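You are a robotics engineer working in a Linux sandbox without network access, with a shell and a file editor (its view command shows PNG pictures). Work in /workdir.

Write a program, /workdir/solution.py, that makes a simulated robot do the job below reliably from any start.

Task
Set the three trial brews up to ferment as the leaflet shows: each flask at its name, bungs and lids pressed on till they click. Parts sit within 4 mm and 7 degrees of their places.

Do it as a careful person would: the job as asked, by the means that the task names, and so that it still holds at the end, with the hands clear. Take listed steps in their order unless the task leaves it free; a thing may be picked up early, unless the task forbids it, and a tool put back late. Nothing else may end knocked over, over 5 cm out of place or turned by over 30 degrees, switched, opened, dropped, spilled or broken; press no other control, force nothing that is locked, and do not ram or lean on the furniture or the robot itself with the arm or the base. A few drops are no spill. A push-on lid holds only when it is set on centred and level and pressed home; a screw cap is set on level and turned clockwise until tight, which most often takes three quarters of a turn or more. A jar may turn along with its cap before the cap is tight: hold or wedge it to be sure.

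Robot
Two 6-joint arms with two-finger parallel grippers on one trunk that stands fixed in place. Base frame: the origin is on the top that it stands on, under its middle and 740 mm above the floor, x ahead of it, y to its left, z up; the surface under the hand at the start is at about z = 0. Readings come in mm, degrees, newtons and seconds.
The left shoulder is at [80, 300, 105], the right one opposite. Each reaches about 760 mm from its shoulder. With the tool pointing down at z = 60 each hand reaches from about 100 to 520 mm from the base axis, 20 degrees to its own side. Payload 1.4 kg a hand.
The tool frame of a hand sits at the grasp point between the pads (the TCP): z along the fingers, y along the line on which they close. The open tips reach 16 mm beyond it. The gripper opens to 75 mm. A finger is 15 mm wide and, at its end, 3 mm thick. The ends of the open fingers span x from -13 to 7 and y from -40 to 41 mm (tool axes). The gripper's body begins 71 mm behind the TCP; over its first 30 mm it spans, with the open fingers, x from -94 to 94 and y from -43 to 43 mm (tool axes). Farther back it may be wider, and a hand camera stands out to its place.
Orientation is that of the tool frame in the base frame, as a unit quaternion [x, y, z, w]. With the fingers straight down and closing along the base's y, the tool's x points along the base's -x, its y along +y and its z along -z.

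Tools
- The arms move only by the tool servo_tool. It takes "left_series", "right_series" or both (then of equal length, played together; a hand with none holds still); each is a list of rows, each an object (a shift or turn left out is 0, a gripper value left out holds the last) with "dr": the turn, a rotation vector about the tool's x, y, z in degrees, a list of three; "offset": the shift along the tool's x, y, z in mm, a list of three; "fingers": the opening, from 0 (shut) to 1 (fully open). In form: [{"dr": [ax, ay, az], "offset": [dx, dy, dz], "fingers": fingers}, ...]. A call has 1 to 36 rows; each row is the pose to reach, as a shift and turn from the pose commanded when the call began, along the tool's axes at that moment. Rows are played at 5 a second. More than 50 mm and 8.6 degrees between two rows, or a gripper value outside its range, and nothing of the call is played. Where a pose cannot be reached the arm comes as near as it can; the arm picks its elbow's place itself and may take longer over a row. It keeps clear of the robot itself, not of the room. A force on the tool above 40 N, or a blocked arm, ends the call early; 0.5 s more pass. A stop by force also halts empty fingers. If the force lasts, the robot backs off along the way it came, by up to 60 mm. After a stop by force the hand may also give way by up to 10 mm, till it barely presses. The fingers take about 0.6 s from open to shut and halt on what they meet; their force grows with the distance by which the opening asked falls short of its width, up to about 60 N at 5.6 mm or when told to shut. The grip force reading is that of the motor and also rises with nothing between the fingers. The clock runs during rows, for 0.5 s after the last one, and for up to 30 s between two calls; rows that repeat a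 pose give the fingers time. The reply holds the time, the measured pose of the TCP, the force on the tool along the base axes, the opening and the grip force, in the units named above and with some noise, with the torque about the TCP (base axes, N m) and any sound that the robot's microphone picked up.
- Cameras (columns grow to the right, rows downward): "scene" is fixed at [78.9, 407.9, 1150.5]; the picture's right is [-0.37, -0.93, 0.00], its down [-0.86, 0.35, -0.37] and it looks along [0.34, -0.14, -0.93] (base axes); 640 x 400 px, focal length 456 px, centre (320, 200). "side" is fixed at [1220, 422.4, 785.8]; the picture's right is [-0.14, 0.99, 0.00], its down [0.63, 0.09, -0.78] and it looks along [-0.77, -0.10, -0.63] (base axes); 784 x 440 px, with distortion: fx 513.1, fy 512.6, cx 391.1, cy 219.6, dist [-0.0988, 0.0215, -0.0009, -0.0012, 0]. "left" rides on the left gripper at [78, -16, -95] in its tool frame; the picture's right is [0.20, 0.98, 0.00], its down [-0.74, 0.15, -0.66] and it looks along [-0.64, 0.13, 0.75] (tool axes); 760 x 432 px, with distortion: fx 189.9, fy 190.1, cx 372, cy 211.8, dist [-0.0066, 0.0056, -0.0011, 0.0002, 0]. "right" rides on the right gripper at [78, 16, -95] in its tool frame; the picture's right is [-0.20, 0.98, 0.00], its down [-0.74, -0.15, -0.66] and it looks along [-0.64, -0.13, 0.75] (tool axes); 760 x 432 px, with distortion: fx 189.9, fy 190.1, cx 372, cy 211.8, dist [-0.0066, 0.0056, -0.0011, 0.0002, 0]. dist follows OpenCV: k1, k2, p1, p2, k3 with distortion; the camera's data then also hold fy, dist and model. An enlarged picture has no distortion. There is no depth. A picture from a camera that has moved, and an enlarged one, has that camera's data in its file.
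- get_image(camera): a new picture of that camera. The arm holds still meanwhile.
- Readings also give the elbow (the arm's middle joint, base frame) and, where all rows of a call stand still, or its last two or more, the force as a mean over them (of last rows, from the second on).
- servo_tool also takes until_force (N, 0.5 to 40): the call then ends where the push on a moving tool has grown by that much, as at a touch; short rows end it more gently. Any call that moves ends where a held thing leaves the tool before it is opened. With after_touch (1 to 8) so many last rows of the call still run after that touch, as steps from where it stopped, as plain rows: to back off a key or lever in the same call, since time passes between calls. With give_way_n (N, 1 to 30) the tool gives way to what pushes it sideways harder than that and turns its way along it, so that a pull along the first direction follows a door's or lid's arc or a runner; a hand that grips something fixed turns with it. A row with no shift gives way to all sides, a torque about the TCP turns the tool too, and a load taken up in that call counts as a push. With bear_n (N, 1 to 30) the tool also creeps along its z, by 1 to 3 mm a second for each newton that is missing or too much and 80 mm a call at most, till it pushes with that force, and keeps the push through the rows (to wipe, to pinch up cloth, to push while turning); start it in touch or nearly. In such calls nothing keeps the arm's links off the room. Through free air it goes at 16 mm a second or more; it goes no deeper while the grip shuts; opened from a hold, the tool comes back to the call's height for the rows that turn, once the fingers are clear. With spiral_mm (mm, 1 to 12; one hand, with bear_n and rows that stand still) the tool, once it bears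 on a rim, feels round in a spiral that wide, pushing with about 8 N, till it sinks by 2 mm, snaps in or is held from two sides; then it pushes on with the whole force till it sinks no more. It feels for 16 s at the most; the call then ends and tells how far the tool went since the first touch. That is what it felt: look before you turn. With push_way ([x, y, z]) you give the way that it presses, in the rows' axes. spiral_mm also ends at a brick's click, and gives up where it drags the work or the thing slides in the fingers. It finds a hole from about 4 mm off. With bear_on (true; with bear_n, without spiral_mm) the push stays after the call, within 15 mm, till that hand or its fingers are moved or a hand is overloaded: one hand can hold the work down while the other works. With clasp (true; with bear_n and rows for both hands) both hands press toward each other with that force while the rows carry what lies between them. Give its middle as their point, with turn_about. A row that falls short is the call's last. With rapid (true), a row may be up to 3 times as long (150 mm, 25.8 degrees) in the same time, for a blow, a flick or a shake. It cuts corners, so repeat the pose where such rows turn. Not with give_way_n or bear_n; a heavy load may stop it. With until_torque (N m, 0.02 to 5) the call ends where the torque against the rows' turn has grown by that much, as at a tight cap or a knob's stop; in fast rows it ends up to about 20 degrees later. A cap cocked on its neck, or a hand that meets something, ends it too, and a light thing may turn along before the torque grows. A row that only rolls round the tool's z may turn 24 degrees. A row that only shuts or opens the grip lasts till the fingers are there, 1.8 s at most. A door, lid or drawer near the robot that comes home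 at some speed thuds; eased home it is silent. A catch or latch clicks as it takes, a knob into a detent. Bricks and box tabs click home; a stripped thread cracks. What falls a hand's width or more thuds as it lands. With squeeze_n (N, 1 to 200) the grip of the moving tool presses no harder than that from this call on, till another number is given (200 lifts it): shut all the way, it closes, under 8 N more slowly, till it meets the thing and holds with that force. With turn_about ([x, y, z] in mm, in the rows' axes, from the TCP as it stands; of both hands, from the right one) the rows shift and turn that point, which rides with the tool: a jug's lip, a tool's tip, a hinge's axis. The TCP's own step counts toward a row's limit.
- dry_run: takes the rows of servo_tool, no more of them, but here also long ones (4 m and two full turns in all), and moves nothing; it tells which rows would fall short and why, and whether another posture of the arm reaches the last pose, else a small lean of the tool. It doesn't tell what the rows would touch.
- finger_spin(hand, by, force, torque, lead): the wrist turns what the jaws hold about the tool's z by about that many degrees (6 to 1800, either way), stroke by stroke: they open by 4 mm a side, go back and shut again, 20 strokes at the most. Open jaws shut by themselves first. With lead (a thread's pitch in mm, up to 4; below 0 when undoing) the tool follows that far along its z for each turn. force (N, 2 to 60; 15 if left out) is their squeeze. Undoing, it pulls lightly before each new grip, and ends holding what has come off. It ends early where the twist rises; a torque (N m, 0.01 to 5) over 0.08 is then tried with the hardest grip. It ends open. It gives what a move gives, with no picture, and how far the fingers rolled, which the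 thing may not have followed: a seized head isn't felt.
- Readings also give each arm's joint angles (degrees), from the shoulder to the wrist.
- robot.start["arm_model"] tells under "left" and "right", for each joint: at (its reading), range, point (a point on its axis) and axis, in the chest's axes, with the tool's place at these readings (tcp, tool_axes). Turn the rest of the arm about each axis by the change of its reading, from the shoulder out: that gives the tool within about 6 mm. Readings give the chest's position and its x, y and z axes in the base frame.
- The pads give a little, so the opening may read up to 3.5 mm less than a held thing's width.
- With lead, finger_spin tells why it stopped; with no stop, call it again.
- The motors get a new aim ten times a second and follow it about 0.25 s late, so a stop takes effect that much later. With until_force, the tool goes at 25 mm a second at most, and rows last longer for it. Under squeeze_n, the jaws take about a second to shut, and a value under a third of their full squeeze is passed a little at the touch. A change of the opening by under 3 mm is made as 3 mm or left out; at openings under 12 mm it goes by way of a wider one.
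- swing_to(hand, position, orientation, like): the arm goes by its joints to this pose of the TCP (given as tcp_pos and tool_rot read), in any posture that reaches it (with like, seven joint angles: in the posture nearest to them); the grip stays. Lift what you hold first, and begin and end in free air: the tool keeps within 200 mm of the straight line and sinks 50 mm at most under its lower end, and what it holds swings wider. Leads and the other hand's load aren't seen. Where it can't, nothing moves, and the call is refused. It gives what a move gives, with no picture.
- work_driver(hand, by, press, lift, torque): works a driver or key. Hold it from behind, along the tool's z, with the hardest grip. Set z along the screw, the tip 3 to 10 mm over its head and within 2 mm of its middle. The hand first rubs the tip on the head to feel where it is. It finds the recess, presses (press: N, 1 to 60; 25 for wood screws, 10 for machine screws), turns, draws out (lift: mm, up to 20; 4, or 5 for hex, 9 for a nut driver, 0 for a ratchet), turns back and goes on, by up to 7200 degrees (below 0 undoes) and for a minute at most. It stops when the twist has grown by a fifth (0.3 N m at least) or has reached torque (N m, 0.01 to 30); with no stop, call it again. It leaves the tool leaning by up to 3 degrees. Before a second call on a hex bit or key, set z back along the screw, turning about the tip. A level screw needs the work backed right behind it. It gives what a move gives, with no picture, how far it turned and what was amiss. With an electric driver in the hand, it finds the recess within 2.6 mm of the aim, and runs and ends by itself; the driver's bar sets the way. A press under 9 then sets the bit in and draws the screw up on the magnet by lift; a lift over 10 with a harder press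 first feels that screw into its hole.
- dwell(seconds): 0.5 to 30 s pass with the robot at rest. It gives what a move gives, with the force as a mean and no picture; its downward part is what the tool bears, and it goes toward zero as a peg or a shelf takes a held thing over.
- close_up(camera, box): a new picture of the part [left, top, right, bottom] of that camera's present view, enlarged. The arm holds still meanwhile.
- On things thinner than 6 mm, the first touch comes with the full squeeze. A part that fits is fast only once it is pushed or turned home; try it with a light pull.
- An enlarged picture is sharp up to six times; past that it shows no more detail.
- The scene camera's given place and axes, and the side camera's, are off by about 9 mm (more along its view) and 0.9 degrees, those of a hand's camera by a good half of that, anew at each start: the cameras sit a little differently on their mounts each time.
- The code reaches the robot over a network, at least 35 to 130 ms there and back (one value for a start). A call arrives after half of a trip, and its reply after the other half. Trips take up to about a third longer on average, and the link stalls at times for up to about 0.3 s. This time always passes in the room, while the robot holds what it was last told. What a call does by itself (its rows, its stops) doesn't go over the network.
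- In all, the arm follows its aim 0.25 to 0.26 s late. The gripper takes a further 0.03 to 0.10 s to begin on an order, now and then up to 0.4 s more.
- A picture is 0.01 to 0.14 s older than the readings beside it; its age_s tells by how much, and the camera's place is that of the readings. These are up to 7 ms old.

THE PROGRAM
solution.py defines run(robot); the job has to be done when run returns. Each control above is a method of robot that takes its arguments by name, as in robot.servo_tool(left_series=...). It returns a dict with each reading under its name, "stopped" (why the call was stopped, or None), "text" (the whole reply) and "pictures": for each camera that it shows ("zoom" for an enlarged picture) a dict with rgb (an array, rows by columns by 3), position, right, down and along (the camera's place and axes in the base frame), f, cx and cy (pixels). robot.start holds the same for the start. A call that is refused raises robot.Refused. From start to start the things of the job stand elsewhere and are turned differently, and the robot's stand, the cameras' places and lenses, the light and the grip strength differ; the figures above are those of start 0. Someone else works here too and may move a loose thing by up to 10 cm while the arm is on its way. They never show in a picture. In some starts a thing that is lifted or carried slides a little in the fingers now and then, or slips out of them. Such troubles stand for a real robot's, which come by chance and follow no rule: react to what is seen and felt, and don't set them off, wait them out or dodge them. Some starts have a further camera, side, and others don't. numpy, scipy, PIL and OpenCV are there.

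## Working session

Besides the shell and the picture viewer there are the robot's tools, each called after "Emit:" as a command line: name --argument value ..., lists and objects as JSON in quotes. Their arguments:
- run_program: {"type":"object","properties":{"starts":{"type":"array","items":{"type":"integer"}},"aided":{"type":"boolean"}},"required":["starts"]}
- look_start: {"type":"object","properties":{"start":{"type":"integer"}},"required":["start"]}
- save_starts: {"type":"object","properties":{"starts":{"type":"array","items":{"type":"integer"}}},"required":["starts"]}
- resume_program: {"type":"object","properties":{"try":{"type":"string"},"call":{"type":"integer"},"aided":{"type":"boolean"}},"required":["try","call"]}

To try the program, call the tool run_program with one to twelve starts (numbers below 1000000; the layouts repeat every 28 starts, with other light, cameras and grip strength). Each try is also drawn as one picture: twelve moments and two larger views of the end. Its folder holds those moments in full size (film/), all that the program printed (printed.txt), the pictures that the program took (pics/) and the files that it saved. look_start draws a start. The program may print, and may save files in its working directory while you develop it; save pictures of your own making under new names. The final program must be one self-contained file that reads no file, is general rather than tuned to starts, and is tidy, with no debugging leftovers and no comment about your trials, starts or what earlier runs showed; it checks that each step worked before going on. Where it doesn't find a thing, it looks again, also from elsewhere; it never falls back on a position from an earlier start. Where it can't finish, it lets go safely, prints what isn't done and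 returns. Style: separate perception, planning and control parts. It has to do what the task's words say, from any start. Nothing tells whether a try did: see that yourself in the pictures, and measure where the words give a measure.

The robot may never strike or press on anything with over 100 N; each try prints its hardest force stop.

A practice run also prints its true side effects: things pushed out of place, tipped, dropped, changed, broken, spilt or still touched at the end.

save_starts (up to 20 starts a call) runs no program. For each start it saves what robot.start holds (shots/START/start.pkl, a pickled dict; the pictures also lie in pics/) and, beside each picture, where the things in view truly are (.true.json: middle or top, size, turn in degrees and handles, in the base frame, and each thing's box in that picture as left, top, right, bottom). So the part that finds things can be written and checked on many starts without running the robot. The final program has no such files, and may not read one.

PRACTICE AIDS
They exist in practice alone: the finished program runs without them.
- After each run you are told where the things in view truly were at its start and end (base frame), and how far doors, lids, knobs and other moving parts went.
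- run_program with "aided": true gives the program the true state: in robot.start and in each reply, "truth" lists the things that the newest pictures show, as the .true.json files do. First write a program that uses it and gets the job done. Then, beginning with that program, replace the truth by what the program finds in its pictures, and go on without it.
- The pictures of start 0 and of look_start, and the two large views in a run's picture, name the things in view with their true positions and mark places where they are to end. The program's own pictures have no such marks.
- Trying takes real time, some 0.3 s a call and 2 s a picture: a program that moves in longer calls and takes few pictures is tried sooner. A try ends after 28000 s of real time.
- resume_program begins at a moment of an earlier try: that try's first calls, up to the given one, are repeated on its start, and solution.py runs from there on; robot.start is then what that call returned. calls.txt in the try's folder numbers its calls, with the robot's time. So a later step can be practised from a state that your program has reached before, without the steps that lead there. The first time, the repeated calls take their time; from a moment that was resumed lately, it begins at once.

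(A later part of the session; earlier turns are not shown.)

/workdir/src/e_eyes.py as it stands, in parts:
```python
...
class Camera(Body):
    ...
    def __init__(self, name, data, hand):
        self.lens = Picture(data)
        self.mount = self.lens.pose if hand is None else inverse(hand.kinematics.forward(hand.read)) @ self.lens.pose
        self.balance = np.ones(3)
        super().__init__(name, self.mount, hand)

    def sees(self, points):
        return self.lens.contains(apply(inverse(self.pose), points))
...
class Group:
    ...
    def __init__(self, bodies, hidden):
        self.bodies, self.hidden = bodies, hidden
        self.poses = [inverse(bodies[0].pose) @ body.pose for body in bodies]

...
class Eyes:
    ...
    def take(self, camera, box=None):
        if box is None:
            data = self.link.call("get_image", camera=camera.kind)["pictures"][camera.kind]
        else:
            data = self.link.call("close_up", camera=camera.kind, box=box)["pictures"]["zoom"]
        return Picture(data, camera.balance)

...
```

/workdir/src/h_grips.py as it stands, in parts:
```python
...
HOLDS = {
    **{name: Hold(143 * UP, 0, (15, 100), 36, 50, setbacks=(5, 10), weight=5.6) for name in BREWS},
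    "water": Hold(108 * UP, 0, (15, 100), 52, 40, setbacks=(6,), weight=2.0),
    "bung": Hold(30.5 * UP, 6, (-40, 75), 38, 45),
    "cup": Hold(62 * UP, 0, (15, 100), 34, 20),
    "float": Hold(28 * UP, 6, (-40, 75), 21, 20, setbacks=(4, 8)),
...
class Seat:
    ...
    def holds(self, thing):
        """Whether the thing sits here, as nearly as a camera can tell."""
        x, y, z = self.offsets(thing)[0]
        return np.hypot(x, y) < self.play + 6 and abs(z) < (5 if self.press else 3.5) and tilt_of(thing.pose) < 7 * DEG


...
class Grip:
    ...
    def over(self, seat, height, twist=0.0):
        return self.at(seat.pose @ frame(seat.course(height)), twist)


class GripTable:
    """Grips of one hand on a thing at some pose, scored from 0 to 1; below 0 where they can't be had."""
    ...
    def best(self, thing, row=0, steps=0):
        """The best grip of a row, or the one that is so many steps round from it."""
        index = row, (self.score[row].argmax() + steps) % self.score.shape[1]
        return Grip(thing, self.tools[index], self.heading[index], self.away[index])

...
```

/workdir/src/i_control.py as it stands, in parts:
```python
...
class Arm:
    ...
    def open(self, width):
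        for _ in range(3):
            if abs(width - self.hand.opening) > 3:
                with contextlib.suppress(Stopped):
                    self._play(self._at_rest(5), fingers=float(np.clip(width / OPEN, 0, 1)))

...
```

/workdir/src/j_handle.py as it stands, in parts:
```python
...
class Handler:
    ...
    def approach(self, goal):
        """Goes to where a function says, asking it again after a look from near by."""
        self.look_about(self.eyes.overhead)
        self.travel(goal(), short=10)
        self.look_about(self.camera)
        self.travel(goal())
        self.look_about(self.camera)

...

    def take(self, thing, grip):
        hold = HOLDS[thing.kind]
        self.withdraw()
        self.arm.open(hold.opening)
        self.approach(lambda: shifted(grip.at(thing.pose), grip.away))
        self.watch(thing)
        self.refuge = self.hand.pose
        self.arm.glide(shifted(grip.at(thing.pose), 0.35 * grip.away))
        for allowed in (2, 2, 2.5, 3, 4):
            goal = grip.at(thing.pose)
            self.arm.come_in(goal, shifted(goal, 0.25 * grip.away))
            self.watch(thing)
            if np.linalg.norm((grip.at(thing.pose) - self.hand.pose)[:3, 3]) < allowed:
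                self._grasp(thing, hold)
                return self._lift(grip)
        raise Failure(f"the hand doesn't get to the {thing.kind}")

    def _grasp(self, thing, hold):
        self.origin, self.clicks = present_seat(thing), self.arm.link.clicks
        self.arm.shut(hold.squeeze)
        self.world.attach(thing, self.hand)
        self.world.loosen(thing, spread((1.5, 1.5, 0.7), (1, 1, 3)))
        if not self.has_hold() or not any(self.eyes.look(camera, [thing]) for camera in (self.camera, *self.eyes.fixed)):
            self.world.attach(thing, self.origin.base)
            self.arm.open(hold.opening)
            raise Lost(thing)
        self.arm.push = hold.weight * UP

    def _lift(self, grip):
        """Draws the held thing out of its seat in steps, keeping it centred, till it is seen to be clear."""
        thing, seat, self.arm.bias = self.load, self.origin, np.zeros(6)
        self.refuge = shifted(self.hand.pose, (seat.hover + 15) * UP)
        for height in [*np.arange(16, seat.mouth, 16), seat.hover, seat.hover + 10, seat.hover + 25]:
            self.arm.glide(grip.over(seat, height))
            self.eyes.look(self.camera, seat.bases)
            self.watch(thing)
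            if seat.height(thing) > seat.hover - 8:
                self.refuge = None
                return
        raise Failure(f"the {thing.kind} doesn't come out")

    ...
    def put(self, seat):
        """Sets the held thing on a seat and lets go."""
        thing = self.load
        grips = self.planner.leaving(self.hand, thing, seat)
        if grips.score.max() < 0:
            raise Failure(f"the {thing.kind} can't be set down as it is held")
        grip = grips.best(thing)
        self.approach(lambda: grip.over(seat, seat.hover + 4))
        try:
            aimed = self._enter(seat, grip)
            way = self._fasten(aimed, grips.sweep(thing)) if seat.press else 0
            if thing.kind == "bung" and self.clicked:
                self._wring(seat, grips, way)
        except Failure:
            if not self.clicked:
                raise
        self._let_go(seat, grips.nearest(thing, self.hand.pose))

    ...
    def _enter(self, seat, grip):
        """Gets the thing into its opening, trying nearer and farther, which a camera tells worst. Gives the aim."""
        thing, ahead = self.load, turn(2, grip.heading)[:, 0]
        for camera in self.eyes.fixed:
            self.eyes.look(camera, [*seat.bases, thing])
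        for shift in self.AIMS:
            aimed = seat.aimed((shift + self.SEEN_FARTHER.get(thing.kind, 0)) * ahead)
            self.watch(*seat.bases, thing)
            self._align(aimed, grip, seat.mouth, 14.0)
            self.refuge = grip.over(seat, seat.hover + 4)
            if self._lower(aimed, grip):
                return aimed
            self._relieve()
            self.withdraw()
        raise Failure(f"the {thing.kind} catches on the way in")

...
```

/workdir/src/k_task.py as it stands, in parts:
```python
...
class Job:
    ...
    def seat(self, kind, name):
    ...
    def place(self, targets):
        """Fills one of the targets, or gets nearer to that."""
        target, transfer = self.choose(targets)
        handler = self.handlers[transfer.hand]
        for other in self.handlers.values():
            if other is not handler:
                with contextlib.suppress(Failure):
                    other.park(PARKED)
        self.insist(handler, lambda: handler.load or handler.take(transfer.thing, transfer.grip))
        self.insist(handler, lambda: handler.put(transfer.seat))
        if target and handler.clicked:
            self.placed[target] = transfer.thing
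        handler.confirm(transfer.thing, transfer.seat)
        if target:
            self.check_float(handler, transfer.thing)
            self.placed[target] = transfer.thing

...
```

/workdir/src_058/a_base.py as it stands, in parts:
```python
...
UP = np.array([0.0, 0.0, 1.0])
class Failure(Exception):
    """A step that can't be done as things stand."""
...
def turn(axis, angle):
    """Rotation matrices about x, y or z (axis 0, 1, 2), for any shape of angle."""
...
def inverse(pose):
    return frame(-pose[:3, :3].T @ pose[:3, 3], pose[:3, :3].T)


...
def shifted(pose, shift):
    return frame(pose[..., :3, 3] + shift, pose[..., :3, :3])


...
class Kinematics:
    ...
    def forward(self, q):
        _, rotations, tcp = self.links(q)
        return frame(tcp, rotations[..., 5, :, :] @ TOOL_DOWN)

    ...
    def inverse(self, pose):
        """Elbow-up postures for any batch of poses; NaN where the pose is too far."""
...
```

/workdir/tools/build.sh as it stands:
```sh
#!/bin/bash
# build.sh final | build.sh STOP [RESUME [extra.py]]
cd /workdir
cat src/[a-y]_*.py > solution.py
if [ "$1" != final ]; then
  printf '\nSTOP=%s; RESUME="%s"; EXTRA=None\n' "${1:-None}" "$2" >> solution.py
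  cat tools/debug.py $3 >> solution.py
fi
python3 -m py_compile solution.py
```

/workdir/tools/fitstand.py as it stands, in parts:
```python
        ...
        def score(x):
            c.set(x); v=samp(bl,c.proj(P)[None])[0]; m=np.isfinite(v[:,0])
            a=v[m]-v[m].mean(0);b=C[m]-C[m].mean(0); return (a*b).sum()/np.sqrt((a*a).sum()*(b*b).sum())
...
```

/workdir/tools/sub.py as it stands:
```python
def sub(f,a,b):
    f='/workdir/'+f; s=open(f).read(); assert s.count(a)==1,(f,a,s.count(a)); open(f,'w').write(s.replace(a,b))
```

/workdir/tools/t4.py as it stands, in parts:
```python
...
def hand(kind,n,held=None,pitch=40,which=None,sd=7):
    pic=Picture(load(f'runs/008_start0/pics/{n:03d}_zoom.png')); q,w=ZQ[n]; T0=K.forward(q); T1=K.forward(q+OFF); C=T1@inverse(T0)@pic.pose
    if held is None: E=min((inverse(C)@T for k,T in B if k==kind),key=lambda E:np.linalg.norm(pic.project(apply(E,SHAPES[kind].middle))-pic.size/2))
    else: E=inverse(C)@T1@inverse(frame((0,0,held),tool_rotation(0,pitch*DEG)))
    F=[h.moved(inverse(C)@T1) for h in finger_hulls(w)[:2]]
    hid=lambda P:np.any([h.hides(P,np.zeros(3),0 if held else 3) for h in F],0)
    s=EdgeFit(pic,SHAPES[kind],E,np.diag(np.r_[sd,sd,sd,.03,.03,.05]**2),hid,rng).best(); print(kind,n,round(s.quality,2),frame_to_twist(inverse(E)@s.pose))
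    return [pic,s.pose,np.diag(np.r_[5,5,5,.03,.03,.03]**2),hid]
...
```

```bash
cd /workdir && cat > /tmp/e1.py <<'EOF'
exec(open('tools/sub.py').read())
sub('src/e_eyes.py','''        self.mount = self.lens.pose if hand is None else inverse(hand.kinematics.forward(hand.read)) @ self.lens.pose
        self.balance = np.ones(3)
        super().__init__(name, self.mount, hand)
''','''        self.balance = np.ones(3)
        carrier = np.eye(4) if hand is None else hand.kinematics.forward(hand.read)
        super().__init__(name, inverse(carrier) @ self.lens.pose, hand)
''')
sub('src/j_handle.py','''    def take(self, thing, grip):
        hold = HOLDS[thing.kind]
''','''    def take(self, thing, grip, seat):
        """Grips a thing, and lifts it unless it is on the seat that it is to go to."""
        hold = HOLDS[thing.kind]
''')
sub('src/j_handle.py','''                return self._lift(grip)
''','''                return None if self._is_on(seat) else self._lift(grip)
''')
sub('src/j_handle.py','''        self.arm.push = hold.weight * UP

''','''        self.arm.push = hold.weight * UP
        self.refuge = shifted(self.hand.pose, (self.origin.hover + 15) * UP)

    def _is_on(self, seat):
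        return self.clicked or seat.holds(self.load)

''')
sub('src/j_handle.py','''        self.refuge = shifted(self.hand.pose, (seat.hover + 15) * UP)
        for height in''','''        for height in''')
sub('src/j_handle.py','''        if grips.score.max() < 0:
            raise Failure(f"the {thing.kind} can't be set down as it is held")
        grip = grips.best(thing)
        self.approach(lambda: grip.over(seat, seat.hover + 4))
        try:
            aimed = self._enter(seat, grip)
''','''        try:
            if grips.score.max() < 0:
                raise Failure(f"the {thing.kind} can't be set down as it is held")
            aimed = seat if self._is_on(seat) else self._enter(seat, grips.best(thing))
''')
sub('src/j_handle.py','''        thing, ahead = self.load, turn(2, grip.heading)[:, 0]
''','''        thing, ahead = self.load, turn(2, grip.heading)[:, 0]
        self.approach(lambda: grip.over(seat, seat.hover + 4))
''')
sub('src/k_task.py','''handler.take(transfer.thing, transfer.grip))''','''handler.take(transfer.thing, transfer.grip, transfer.seat))''')
EOF
python3 /tmp/e1.py; grep -n "mount" tools/*.py | cut -c1-100 | head; cat src/f_find.py
```

```text
tools/dev.py:34:    cam=job.eyes.cameras[side]; want=(cam.parent.kinematics.forward(cam.parent.read)
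tools/dev.py:40:    J={f:json.load(open(f))['position'] for f in sorted(glob.glob(f'{run}/pics/*zoom
tools/fitarm.py:18:M=np.array(M); print('mount',M.mean(0),M.std(0)[:3],np.degrees(M.std(0)[3:])); mt
tools/t10.py:13:rb.next=D+'110_zoom.png'; print(E.find_fingers(cam),frame_to_twist(inverse(cam.mount
tools/t10.py:29:print(np.degrees(H.errors)); print(np.degrees(np.sqrt(np.diag(W.covariance)[H.block]
tools/t10.py:30:pickle.dump((S,[(b.kind,b.local) for b in W.things],cam.mount,cam.local),open('out/c
tools/t21.py:8:F._fit=f; F.search(cam); grid(imgs[:16],4,'out/a.png'); print(frame_to_twist(inverse(
tools/t24.py:8:K = Kinematics('left'); mount = inverse(K.forward(K.from_reading(st['left_joint angle
tools/t24.py:12:    exp = inverse(mount) @ inverse(HOLDS['bung'].tool(0., 35*DEG))
tools/t24.py:21:    q,sx,sy,sz,s,sh=max(res,key=lambda r:r[0]); print(sx,sy,sz,(mount@s.pose)[:3,3])
# ======================================================================================
# PERCEPTION: finding things whose place isn't known
# ======================================================================================

def rim(half_length, half_width, height):
    """Points round a level rectangle."""
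    sides = [(x, s * half_width, height) for x in np.linspace(-half_length, half_length, 9) for s in (-1, 1)]
    ends = [(s * half_length, y, height) for y in np.linspace(-0.7, 0.7, 4) * half_width for s in (-1, 1)]
    return np.array(sides + ends)


class Marks:
    """Points in a thing that show its colour, and points just beside it. A round thing's x faces the camera."""

    def __init__(self, material, inside, beside, brightness=(0, 9), oblong=False, bench=0.8):
        """brightness: the least and the most, as a share of the bench's; bench: how much it counts beside it."""
        self.material, self.inside, self.beside = MATERIAL_INDEX[material], np.vstack(inside), np.vstack(beside)
        self.brightness, self.oblong, self.bench = brightness, oblong, bench
        self.radius = np.hypot(*self.inside[:, :2].T).max()


MARKS = {
    "leaflet": Marks("paper", [rim(203, 90, 4), rim(203, 45, 130), rim(203, 1, 257)],
                     [rim(222, 110, 0), rim(222, 50, 130), rim(210, 0, 282)], (0.4, 9), oblong=True, bench=0),
    "stand": Marks("dark", [rim(192, 30, 20), rim(192, 52, 12)], [rim(216, 72, 12)], (0, 1.15), oblong=True),
    "holder": Marks("wood", [rim(92, 28, 24), rim(60, 28, 10)], [rim(118, 52, 16)], oblong=True),
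    "water": Marks("blue", [ring(15, 114), ring(22, 112)], [ring(36, 110, 14)]),
    **{name: Marks(name, [ring(34, 98, 7, 0.4), ring(34, 88, 7, 0.4), ring(7, 152, 6)],
                   [ring(48, 10, 8, 0.5), ring(48, 115, 8, 0.5) * (-1, 1, 1)], (0.4 * (name != "plum"), 9), bench=0.9)
       for name in BREWS},
    "bung": Marks("red", [ring(10, 27), ring(16, 24)], [ring(29, 20, 14)]),
    "lid": Marks("green", [ring(7, 10), ring(17, 9)], [ring(29, 6, 14)]),
    "float": Marks("yellow", [ring(6, 8, 5), ring(6, 17, 5), ring(6, 26, 5)], [ring(21, 15, 14)]),
}


class Scan:
    """Looks through a whole picture for the colours of things that stand on the bench."""

    AREA = np.stack(np.meshgrid(np.arange(-150, 1050, 7.0), np.arange(-850, 950, 7.0), 0), -1)[:, :, 0]

    def __init__(self, eyes, camera, ignore=()):
        """Leaves out the robot, and the known things but for those to ignore."""
        self.picture, self.rng = eyes.take(camera), eyes.rng
        self.to_camera, self.eye = inverse(camera.pose), camera.pose[:3, 3]
        self.smooth = cv2.GaussianBlur(self.picture.rgb, (0, 0), 0.6)
        self.bench = likeness(self.smooth, MATERIAL_INDEX["table"])
        brightness = self.smooth.sum(-1)
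        self.brightness = brightness / np.median(brightness[self.bench >= min(0.9, self.bench.max())])
        self.covered = np.zeros(brightness.shape, np.uint8)
        hulls, balls = eyes.robot_parts(camera)
        ball = np.vstack([ring(1, 0), ring(0.7, 0.7), ring(0.7, -0.7)])
        for x, y, z, radius in balls:
            self.cover(apply(self.to_camera, radius * ball + (x, y, z)))
        for hull in hulls + [hull for thing in eyes.world.things if thing not in ignore for hull in thing.hulls()]:
            self.cover(apply(self.to_camera, hull.corners))
        self.area = self._bench_area()
        self.tree = KDTree(self.area[:, :2])

    def _bench_area(self):
        """The points of the grid that lie on the bench, in view and not at its very edge."""
        points = apply(self.to_camera, self.AREA)
        in_view = self.picture.contains(points)
        hue = chroma(self.picture.colours(self.picture.project(points), self.smooth))
        bare = in_view & (np.linalg.norm(hue - MATERIAL_CHROMA[MATERIAL_INDEX["table"]], axis=-1) < 0.04)
        bare = cv2.morphologyEx(np.uint8(bare), cv2.MORPH_OPEN, np.ones((7, 7)), borderValue=0)
        _, labels, stats, _ = cv2.connectedComponentsWithStats(bare)
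        sizes = stats[labels, cv2.CC_STAT_AREA] * bare
        bench = np.zeros_like(bare)
        if sizes.any():
            cv2.fillConvexPoly(bench, cv2.convexHull(cv2.findNonZero(np.uint8(sizes > 0.15 * sizes.max()))), 1)
        return self.AREA[in_view & (cv2.erode(bench, np.ones((5, 5))) > 0)]

    def cover(self, corners):
        """Leaves out a convex solid, given in the camera's axes."""
        if corners[:, 2].min() > 15:
            cv2.fillConvexPoly(self.covered, cv2.convexHull(np.int32(self.picture.project(corners).round())), 1)

    def _maps(self, marks):
        """For each pixel: how well it suits the thing, how well its surroundings, and whether it is seen."""
        own = likeness(self.smooth, marks.material) ** 2
        own *= (self.brightness > marks.brightness[0]) & (self.brightness < marks.brightness[1])
        maps = np.dstack([own, (1 - marks.bench * (1 - self.bench)) * (1 - own), np.ones_like(own)])
        maps[self.covered > 0] = maps[[0, -1]] = maps[:, [0, -1]] = 0
        return np.float32(maps)

    def _sample(self, maps, points, spots):
        """The means of the maps over points, for each spot (x, y, yaw)."""
        placed = np.einsum("nij,mj->nmi", turn(2, spots[:, 2]), points) + spots[:, None] * (1, 1, 0)
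        return self.picture.colours(self.picture.project(apply(self.to_camera, placed)), maps).mean(1)

    def _scores(self, maps, marks, spots):
        if not marks.oblong:
            spots[:, 2] = np.arctan2(self.eye[1] - spots[:, 1], self.eye[0] - spots[:, 0])
        inside, beside = self._sample(maps, marks.inside, spots), self._sample(maps, marks.beside, spots)
        scores = inside[:, 0] / (0.3 + 0.7 * inside[:, 2]) * beside[:, 1] / (0.2 + 0.8 * beside[:, 2])
        return scores * np.isfinite(self.tree.query(spots[:, :2], distance_upper_bound=0.4 * marks.radius + 8)[0])

    def candidates(self, kind, most):
        """The likeliest poses of a kind of thing, in the camera's axes and best first."""
        marks = MARKS[kind]
        maps = self._maps(marks)
        if not len(self.area):
            return []
        seeds = self.area[self._sample(maps, np.array([(0, 0, marks.inside[:, 2].mean())]), self.area)[:, 0] > 0.3]
        if not len(seeds):
            return []
        scatter = np.array([0.3 * marks.radius + 3, 0.3 * marks.radius + 3, 0.5])
        spots = self.rng.choice(seeds, min(8 * len(seeds), 20000 if marks.oblong else 5000))
        spots[:, 2] = self.rng.uniform(0, np.pi, len(spots))
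        spots += turn(2, spots[:, 2])[..., 0] * marks.radius * self.rng.uniform(-0.8, 0.8, (len(spots), 1))
        for shrink in (1, 0.6, 0.35, 0.2, 0.1, 0.05, 0):
            scores = self._scores(maps, marks, spots)
            leaders = self._apart(spots, scores, 0.5 * marks.radius + 10, 2 * most + 8)
            best, best_scores = spots[leaders], scores[leaders]
            spots = np.repeat(best, 150 if marks.oblong else 30, axis=0)
            spots = np.vstack([best, spots + shrink * scatter * self.rng.standard_normal(spots.shape)])
        return [self.to_camera @ upright((*best[k, :2], 0), best[k, 2])
                for k in self._apart(best, best_scores, marks.radius + 12, most) if best_scores[k] > 0.12]

    @staticmethod
    def _apart(spots, scores, apart, most):
        kept, scores = [], scores.copy()
        while len(kept) < most and scores.max() > -1:
            kept.append(int(scores.argmax()))
            scores[np.linalg.norm(spots[:, :2] - spots[kept[-1], :2], axis=1) < apart] = -2
        return kept


class Finder:
    """Puts the things of the job into the world, and finds those again that have left their place."""

    COUNTS = {"stand": 1, "holder": 1, "bung": 3, "lid": 2, "float": 2, "water": 1, "leaflet": 1,
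              "plum": 1, "cider": 1, "ginger": 1, "cup": 2, "tube": 1}
    ON_BENCH = spread((60, 60, 0.3), (0.1, 0.1, 30))

    def __init__(self, eyes):
        self.eyes, self.world = eyes, eyes.world

    def missing(self):
        return [kind for kind, count in self.COUNTS.items() if len(self.world.all(kind)) < count]

    def doubt_holder(self):
        """If what stands in the holder wasn't found, the holder may have been mistaken: it is forgotten."""
        if {"cup", "tube"} & set(self.missing()):
            self.world.things = [thing for thing in self.world.things if thing.root.kind != "holder"]

    def search(self, camera, least_view):
        """Adds those of the missing things of which the camera shows at least some share."""
        scan = Scan(self.eyes, camera)
        for kind in filter(self._wanted, self.COUNTS):
            for seen in scan.candidates(kind, self.COUNTS[kind] + 3):
                if not self._wanted(kind):
                    break
                found, sighting = self._confirm(camera, kind, camera.pose @ seen, least_view)
                if found in self.missing():
                    thing = self.world.add(Body(found, frame()), self.ON_BENCH)
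                    self.world.things.append(thing)
                    self._stand_at(thing, camera, sighting)
                    for hull in thing.shape.hulls:
                        scan.cover(apply(sighting.pose, hull.corners))
        if self.world.all("holder"):
            self._search_holder(camera, self.world.one("holder"))

    def _wanted(self, kind):
        """Whether to look for a kind's colour. From above, any flask may be as pale as the ginger beer."""
        return kind in MARKS and bool({kind, *BREWS * (kind == "ginger")} & set(self.missing()))

    def _colours(self, camera, picture, points, thing=None, ignore=()):
        """The colours of those points of a thing that nothing else hides."""
        shown = camera.sees(points) & ~self.eyes.hidden_test(camera, ignore)(thing, points)
        return picture.colours(picture.project(apply(inverse(camera.pose), points))[None])[0, shown]

    def _brew(self, camera, picture, pose, ignore):
        """What a flask holds. Glass and label are as pale as ginger beer, so that is the one with no strong colour."""
        points = apply(pose, np.vstack([ring(r, z, 20) for r in (8, 20, 30) for z in range(15, 125, 5)]))
        colours = self._colours(camera, picture, points, ignore=ignore)
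        counts = {name: np.sum(likeness(colours, MATERIAL_INDEX[name]) > 0.6) for name in BREWS}
        counts["ginger"] = 0.04 * len(colours)
        return max(counts, key=counts.get) if len(colours) > 0.3 * len(points) else None

    def _faded(self, camera, picture, thing):
        """Whether a thing's colour is missing where the picture should show it."""
        marks, pose = MARKS[thing.kind], thing.pose
        x, y, z = camera.pose[:3, 3] - pose[:3, 3]
        points = apply(pose if marks.oblong else upright(pose[:3, 3], np.arctan2(y, x)), marks.inside)
        colours = self._colours(camera, picture, points, thing)
        return (len(colours) > 0.6 * len(points) and marks.radius * picture.focal[0] > 2 * np.linalg.norm((x, y, z))
                and likeness(colours, marks.material).mean() < 0.35)

    def strayed(self, camera, picture):
        """The things on the bench that seem to have left their places."""
        return [thing for thing in self.world.things if thing.parent is None and thing.kind in MARKS
                and thing.kind != "leaflet" and self._faded(camera, picture, thing)]

    def find_again(self, thing, camera):
        """Looks for a thing on the bench, beginning near where it was."""
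        if thing.kind not in MARKS:
            return False
        riders = [other for other in self.world.things if thing in (other, other.root)]
        scan, looks = Scan(self.eyes, camera, riders), {thing.kind, "ginger" if thing.kind in BREWS else thing.kind}
        found = [camera.pose @ seen for kind in looks for seen in scan.candidates(kind, 4)]
        for pose in sorted(found, key=lambda pose: np.linalg.norm(pose[:2, 3] - thing.pose[:2, 3])):
            kind, sighting = self._confirm(camera, thing.kind, pose, 0.4, riders)
            if kind == thing.kind:
                self._stand_at(thing, camera, sighting)
                return True
        return False

    def _stand_at(self, thing, camera, sighting):
        pose = camera.pose @ sighting.pose
        self.world.reset(thing, upright(pose[:3, 3] * (1, 1, 0), yaw_of(pose)), None, self.ON_BENCH)
        self.eyes.believe(camera, thing, sighting)

    def _occupied(self, kind, pose, ignore=()):
        foot = apply(pose, SHAPES[kind].middle * (1, 1, 0) + (0, 0, 6))
        return any(hull.distance(foot) < 0 for thing in self.world.things if thing not in ignore
                   and thing.kind != "leaflet" for hull in thing.hulls())

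    def _fit(self, camera, picture, kind, pose, sigmas, ignore=()):
        hidden, view = self.eyes.hidden_test(camera, ignore), camera.pose
        return EdgeFit(picture, SHAPES[kind], inverse(view) @ pose, np.diag(sigmas ** 2),
                       lambda points: hidden(None, apply(view, points)), self.eyes.rng).best()

    def _confirm(self, camera, kind, pose, least_view, ignore=()):
        """What a close-up shows where a kind of thing seems to stand: its kind and sighting, or (None, None)."""
        slack = 4 + 0.1 * MARKS[kind].radius
        box = camera.box_round(apply(pose, SHAPES[kind].corners), 3 * slack)
        if (box is None or self._occupied(kind, pose, ignore)
                or self.eyes.in_view(camera, Body(kind, pose), ignore) < least_view):
            return None, None
        picture, sigmas = self.eyes.take(camera, box), spread((slack, slack, 10), (1.2, 1.2, 4))
        if kind in BREWS:
            kind = self._brew(camera, picture, pose, ignore)
            if kind is None:
                return None, None
        fits = [self._fit(camera, picture, kind, pose @ upright((0, 0, 0), yaw), sigmas, ignore)
                for yaw in ((0, np.pi) if MARKS[kind].oblong else (0,))]
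        fits = [(kind, sighting) for sighting in fits if sighting and sighting.quality > Eyes.GOOD
                and not self._occupied(kind, camera.pose @ sighting.pose, ignore)
                and (kind not in BREWS or kind == self._brew(camera, picture, camera.pose @ sighting.pose, ignore))]
        return max(fits, key=lambda fit: fit[1].quality, default=(None, None))

    def _search_holder(self, camera, holder):
        """The cups stand in their seats, and the tube in its socket, turned any way."""
        wanted = [("cup", [upright(seat)]) for seat in CUP_SEATS]
        wanted.append(("tube", [upright(TUBE_SEAT, yaw) for yaw in np.arange(12) * np.pi / 6]))
        for kind, guesses in wanted:
            if any(np.linalg.norm(thing.local[:3, 3] - guesses[0][:3, 3]) < 20 for thing in self.world.all(kind)):
                continue
            corners = np.concatenate([apply(holder.pose @ guess, SHAPES[kind].corners) for guess in guesses])
            picture = self.eyes.close_up(camera, [holder], corners)
            if picture is None:
                continue
            fits = [self._fit(camera, picture, kind, holder.pose @ guess, spread(2.5, (1.5, 1.5, 12)))
                    for guess in guesses]
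            best = max(filter(None, fits), key=lambda fit: fit.quality * min(fit.count, 70), default=None)
            if best is not None and best.quality > Eyes.GOOD:
                local = upright(guesses[0][:3, 3], yaw_of(inverse(holder.pose) @ camera.pose @ best.pose))
                thing = self.world.add(Body(kind, local, holder), spread((0.7, 0.7, 0.5), (1, 1, 5)))
                self.world.things.append(thing)
                self.eyes.believe(camera, thing, best)
```

```bash
cd /workdir && cat > /tmp/x1.py <<'EOF'
_sw = GripTable.sweep; _cnt = [0]
def sweep(self, thing):
    _cnt[0] += 1
    r = _sw(self, thing)
    return r[:1] if _cnt[0] == 1 else r
GripTable.sweep = sweep
EOF
sed -i 's/cam.mount/cam.local/g' tools/dev.py; tools/build.sh 7 /workdir/runs/068_start45/ck_424.pkl /tmp/x1.py && echo ok
```

```text
ok
```

Emit:
resume_program --try "runs/068_start45" --call 424 --aided true

```text
start 45: the program ran to its end; ended at 678 s after 170 calls; force stops 0; side effects: none; picture: runs/070_start45/film.png
truly, at the start (base frame, mm): flask stand middle [443.0, 260.0, 12.0], turned -142.0 degrees; cider flask middle [671.0, 480.0, 78.0], turned -132.0 degrees; plum wine flask middle [822.0, 337.0, 78.0], turned -140.0 degrees; ginger beer flask middle [706.0, 590.0, 78.0], turned -168.0 degrees; catch jar middle [693.0, 275.0, 58.0], turned -141.0 degrees; airlock cup middle [402.0, -63.0, 52.0], turned -157.0 degrees; airlock float middle [200.0, 204.0, 15.0], turned -129.0 degrees; airlock cup middle [337.0, -90.0, 52.0], turned -157.0 degrees; airlock float middle [172.0, 88.0, 15.0], turned -118.0 degrees; blow-off tube middle [286.0, -162.0, 88.0], turned 113.0 degrees; bored bung middle [269.0, 61.0, 14.0], turned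 -161.0 degrees; bored bung middle [223.0, 6.0, 14.0], turned -154.0 degrees; bored bung middle [177.0, -71.0, 14.0], turned -126.0 degrees; airlock lid middle [108.0, 53.0, 6.0], turned -116.0 degrees; airlock lid middle [49.0, 107.0, 6.0], turned -125.0 degrees; airlock holder middle [333.0, -92.0, 35.0], turned -157.0 degrees
truly, at the end (base frame, mm): flask stand middle [443.0, 260.0, 12.0], turned -142.0 degrees; cider flask middle [560.0, 344.0, 86.0], turned -173.0 degrees; plum wine flask middle [476.0, 280.0, 86.0], turned -151.0 degrees; ginger beer flask middle [393.0, 217.0, 86.0], turned 161.0 degrees; catch jar middle [322.0, 161.0, 66.0], turned -165.0 degrees; airlock cup middle [402.0, -63.0, 52.0], turned -157.0 degrees; airlock float middle [200.0, 204.0, 15.0], turned -129.0 degrees; airlock cup middle [337.0, -90.0, 52.0], turned -157.0 degrees; airlock float middle [172.0, 88.0, 15.0], turned -118.0 degrees; blow-off tube middle [286.0, -162.0, 88.0], turned 113.0 degrees; bored bung middle [560.0, 344.0, 161.0], turned -173.0 degrees; bored bung middle [476.0, 280.0, 161.0], turned -151.0 degrees; bored bung middle [393.0, 217.0, 161.0], turned -109.0 degrees; airlock lid middle [108.0, 53.0, 6.0], turned -116.0 degrees; airlock lid middle [49.0, 107.0, 6.0], turned -125.0 degrees; airlock holder middle [333.0, -92.0, 35.0], turned -157.0 degrees
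CI 1,0,0 b1,0,0 PL 2,-1,0 b2,-1,0 GI 1,-3,0 b1,-3,0 WA 1,-2,0 TUBE 275,230,-54/t1
own ci 1.3,-1.8 pl 0.7,-0.9 gi 0.1,-1.5 wa 2.3,-1.3
placed 7 calls 594 sim 678 real 865 wait 394 ["458 confirm: the bung doesn't sit as it should", "550 confirm: the bung doesn't sit as it should"]
```

```bash
cd /workdir && cut -c1-130 runs/070_start45/log.txt | grep -v "round\| miss \| bear " | head -120
```

```text
[424 t0] place bung:pl bung:ci
 chose ('bung', 'plum') 1.1 [219.6   5.5]
 [424 t0] park R 1.22
 [424 t0] take L bung h-53/p30 on plum
  [430] left bung 87/86 at [219.1   6.2   0.1] tilt 0.0
  [433] left bung 88/87 at [219.2   6.1   0. ] tilt 0.0
  [434] shut 28.3 35.7
  [435] left bung 82/82 at [12.8  1.3 32.5] tilt 0.1 w 28.3
  [437] left bung 79/80 at [12.8  1.3 32.5] tilt 0.3 w 28.3
 [437 t453] put L on plum
  leaving 0.93 h-3/p30
  [443] side plum 74/74, bung 95/92 off [-1.8  0.7 34.1] tilt [ 0.7 -0.3] w 28.3
  [444] left plum 76/76, bung 78/78 off [-1.8  0.8 34.1] tilt [ 0.7 -0.3] w 28.3
  [446] left plum 73/73, bung 78/78 off [-1.6  0.5 28.3] tilt [ 0.5 -0.2] w 35.8
  [448] left plum 73/73, bung 81/81 off [-1.2 -0.1 23. ] tilt [ 0.6 -0.2] w 35.9
  [448 t466] _lower L on plum h-3/p30
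   [450] left plum 67/68, bung 75/75 off [-1.4 -1.  10.8] tilt [0.4 0.1] w 35.9
   [451] press 8.4 [470.1 277.5 182.9] F [-0.2, -0.2, 3.4]
   [452] left plum 64/64, bung 87/87 off [-2.5 -0.6  1.1] tilt [1.6 0.1] w 35.8
  [452 t470] _fasten L on plum 
   [453] press 11.2 [472.  277.9 181.7] F [2.1, -0.7, 13.0]
   [454] left plum 64/65, bung 80/80 off [-0.7 -0.5 -0.1] tilt [0.4 0.1] w 35.8
  [454 t472] _let_go L on plum h-3/p30
  true [('stand', [443, 260, 12], -142, 0), ('flask', [477, 280, 86], -147, 0), (' bung', [476, 279, 161], -105, 0)]
 [456 t476] confirm L bung on plum
  [458] left plum 62/62, bung 88/88 at [  0.8   0.6 138.7] tilt 0.1
  FAIL confirm the bung doesn't sit as it should
[458 t478] recover the bung doesn't sit as it should
[458 t478] place bung:pl bung:ci
 chose ('bung', 'plum') 1.18 [476.1 277.6]
 [458 t478] park R 1.22
 [458 t478] take L bung h-0/p35 on plum
  [463] left bung 94/94 at [  0.6   0.5 138.7] tilt 0.1
  [466] left bung 94/94 at [  0.7   0.4 138.7] tilt 0.1
  [467] shut 35.4 41.7
  [468] left bung 87/88 at [15.9  1.4 30.4] tilt 0.3 w 35.4
 [468 t489] put L on plum
  leaving 0.99 h-0/p35
  [468 t489] _fasten L on plum 
   [470] press 11.2 [472.2 277.  181.2] F [1.9, 0.3, 12.9]
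   [471] left plum 65/64, bung 84/84 off [-1.1 -0.1  0.3] tilt [ 0.2 -0.2] w 35.4
   [474] left plum 66/67, bung 78/77 off [-0.5 -0.3  0.8] tilt [ 0.3 -0.4] w 35.4
   [476] press 11.2 [473.6 275.9 181.8] F [2.4, -0.5, 12.2]
   [477] left plum 64/64, bung 75/75 off [-0.7 -0.2  0.8] tilt [ 0.4 -0.4] w 35.4
   [480] left plum 64/64, bung 80/80 off [-0.7  0.1  0.4] tilt [0.7 0. ] w 35.4
   [482] left plum 64/65, bung 90/90 off [ 0.2 -0.4  2.2] tilt [0.  0.1] w 35.4
   [484] press 11.2 [472.2 277.7 181.3] F [1.3, 0.0, 9.3]
   [485] left plum 61/61, bung 87/87 off [-1.3 -0.4  0.4] tilt [0.7 0.2] w 35.3
   !! 487 ['heard: snap']
   [488] left plum 59/57, bung 89/87 off [0.  0.2 0.1] tilt [0.7 0.2] w 35.0
  [488 t519] _wring L on plum  -1
   [490] left plum 60/60, bung 89/89 off [0.1 0.3 0.1] tilt [ 0.2 -0. ] w 34.9
   [493] press 25.2 [473.1 280.6 180.9] F [-3.9, -0.2, 13.9]
   [494] left plum 60/60, bung 90/90 off [-0.1  0.3  0.4] tilt [0.3 0. ] w 34.8
   [495] press 25.2 [473.4 280.5 181.2] F [-3.3, -3.0, 13.0]
   [496] left plum 61/61, bung 90/89 off [-0.1  0.3  0.3] tilt [0.9 0.5] w 34.9
   [497] press 25.2 [472.5 279.7 180.5] F [-1.8, -2.5, 14.2]
   [498] left plum 57/57, bung 86/88 off [-0.5 -0.2  0.4] tilt [0.7 0.4] w 34.9
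   [499] press 25.2 [472.6 280.8 180.8] F [0.0, -0.5, 15.7]
   [500] left plum 59/58, bung 89/89 off [-0.8 -0.   0.4] tilt [0.8 0.3] w 34.9
  [500 t540] _let_go L on plum h-45/p35
  true [('stand', [443, 260, 12], -142, 0), ('flask', [476, 280, 86], -151, 0), (' bung', [476, 280, 161], -151, 0)]
 [502 t544] confirm L bung on plum
  [504] left plum 55/55, bung 91/91 at [ -0.3   0.2 138.7] tilt 0.1
== checkpoint 504 placed 6 real 646 wait 183
[504 t546] place bung:ci
 chose ('bung', 'cider') 1.1 [266.4  61. ]
 [504 t546] park R 1.22
 [504 t546] take L bung h-47/p45 on cider
  [510] left bung 90/89 at [266.   61.1   0.1] tilt 0.0
  [513] left bung 77/75 at [266.   61.1   0. ] tilt 0.0
  [515] left bung 82/82 at [266.   61.1   0. ] tilt 0.0
  [516] shut 26.9 35.4
  [517] left bung 80/81 at [22.3  1.1 28. ] tilt 0.6 w 26.9
  [519] left bung 78/78 at [22.3  1.1 28. ] tilt 0.3 w 26.9
 [519 t566] put L on cider
  leaving 0.9 h6/p45
  [525] side cider 72/72, bung 78/80 off [-2.  -1.7 36.3] tilt [0.8 0.1] w 26.9
  [526] left cider 70/69, bung 78/79 off [-1.9 -1.7 36.4] tilt [0.8 0.1] w 26.9
  [528] left cider 70/70, bung 78/78 off [-2.3 -0.3 26.6] tilt [0.7 0.3] w 34.0
  [530] left cider 68/68, bung 77/77 off [-1.3  0.3 26.1] tilt [ 0.2 -0. ] w 34.1
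  [530 t579] _lower L on cider h6/p45
   [532] left cider 69/68, bung 79/79 off [-1.  -0.1 18.1] tilt [ 0.5 -0.2] w 34.1
   [534] left cider 68/68, bung 72/72 off [-0.7 -0.9  8.8] tilt [0.4 0. ] w 34.1
   [536] press 8.4 [555.4 340.5 183. ] F [-0.6, 0.7, 3.7]
   [537] left cider 60/60, bung 81/81 off [-1.1 -0.3  0.6] tilt [ 1.2 -0.1] w 34.1
  [537 t589] _fasten L on cider 
   [538] press 11.2 [554.7 341.1 182.3] F [-0.1, 0.5, 5.0]
   [539] left cider 61/61, bung 82/82 off [-0.9 -0.1  0.4] tilt [0.1 0.1] w 34.1
   [542] left cider 61/62, bung 85/85 off [-1.3 -0.3  0.3] tilt [0.4 0.4] w 34.1
   [545] press 11.2 [554.5 341.5 182.1] F [-2.2, -0.4, 6.6]
   [546] left cider 59/59, bung 85/85 off [-1.5 -0.1  0.4] tilt [0.2 0.3] w 34.1
  [546 t604] _let_go L on cider h-17/p45
  true [('flask', [559, 344, 86], -177, 0), (' bung', [558, 344, 161], -130, 0)]
 [548 t608] confirm L bung on cider
  [550] left cider 58/58, bung 93/93 at [  1.1   0.3 139.2] tilt 0.2
  FAIL confirm the bung doesn't sit as it should
[550 t611] recover the bung doesn't sit as it should
[550 t611] place bung:ci
 chose ('bung', 'cider') 1.1 [558.4 342.2]
 [550 t611] park R 1.22
 [550 t611] take L bung h7/p45 on cider
  [555] left bung 93/93 at [  0.7   0.2 139.1] tilt 0.1
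  [558] left bung 91/91 at [  1.    0.3 139.2] tilt 0.1
  [560] left bung 91/91 at [  1.    0.3 139.3] tilt 0.1
  [561] shut 36.9 41.7
  [562] left bung 88/88 at [22.6  1.  26.7] tilt 0.2 w 36.9
 [562 t624] put L on cider
  leaving 0.93 h6/p45
  [562 t624] _fasten L on cider 
   [565] press 11.2 [555.7 339.5 181.9] F [-0.6, 0.2, 5.9]
   [566] left cider 61/60, bung 77/76 off [-1.5  0.2  0.5] tilt [ 0.7 -0.1] w 36.9
   [569] left cider 63/63, bung 82/82 off [ 0.4 -0.9  0.5] tilt [0.6 0.3] w 36.9
   [572] press 11.2 [557.  340.6 181.7] F [-2.0, -0.7, 4.8]
   [573] left cider 61/61, bung 83/83 off [ 0.3 -0.6  0.5] tilt [0.3 0.3] w 36.9
   !! 575 ['heard: snap']
   [576] left cider 58/59, bung 89/87 off [-0.  -0.1  0.3] tilt [0.6 0.4] w 36.9
  [576 t648] _wring L on cider  -1
   [578] left cider 61/61, bung 85/85 off [0.3 0.3 0.2] tilt [-0.   0.1] w 36.9
   [581] press 25.2 [557.7 342.  181.3] F [-2.6, 0.4, 8.7]
```

```bash
cd /workdir && tools/build.sh None && rm -rf src_071 && cp -r src src_071 && df -h /workdir | tail -1
```

```text
/dev/vda        252G  9.6G   72G  12% /
```

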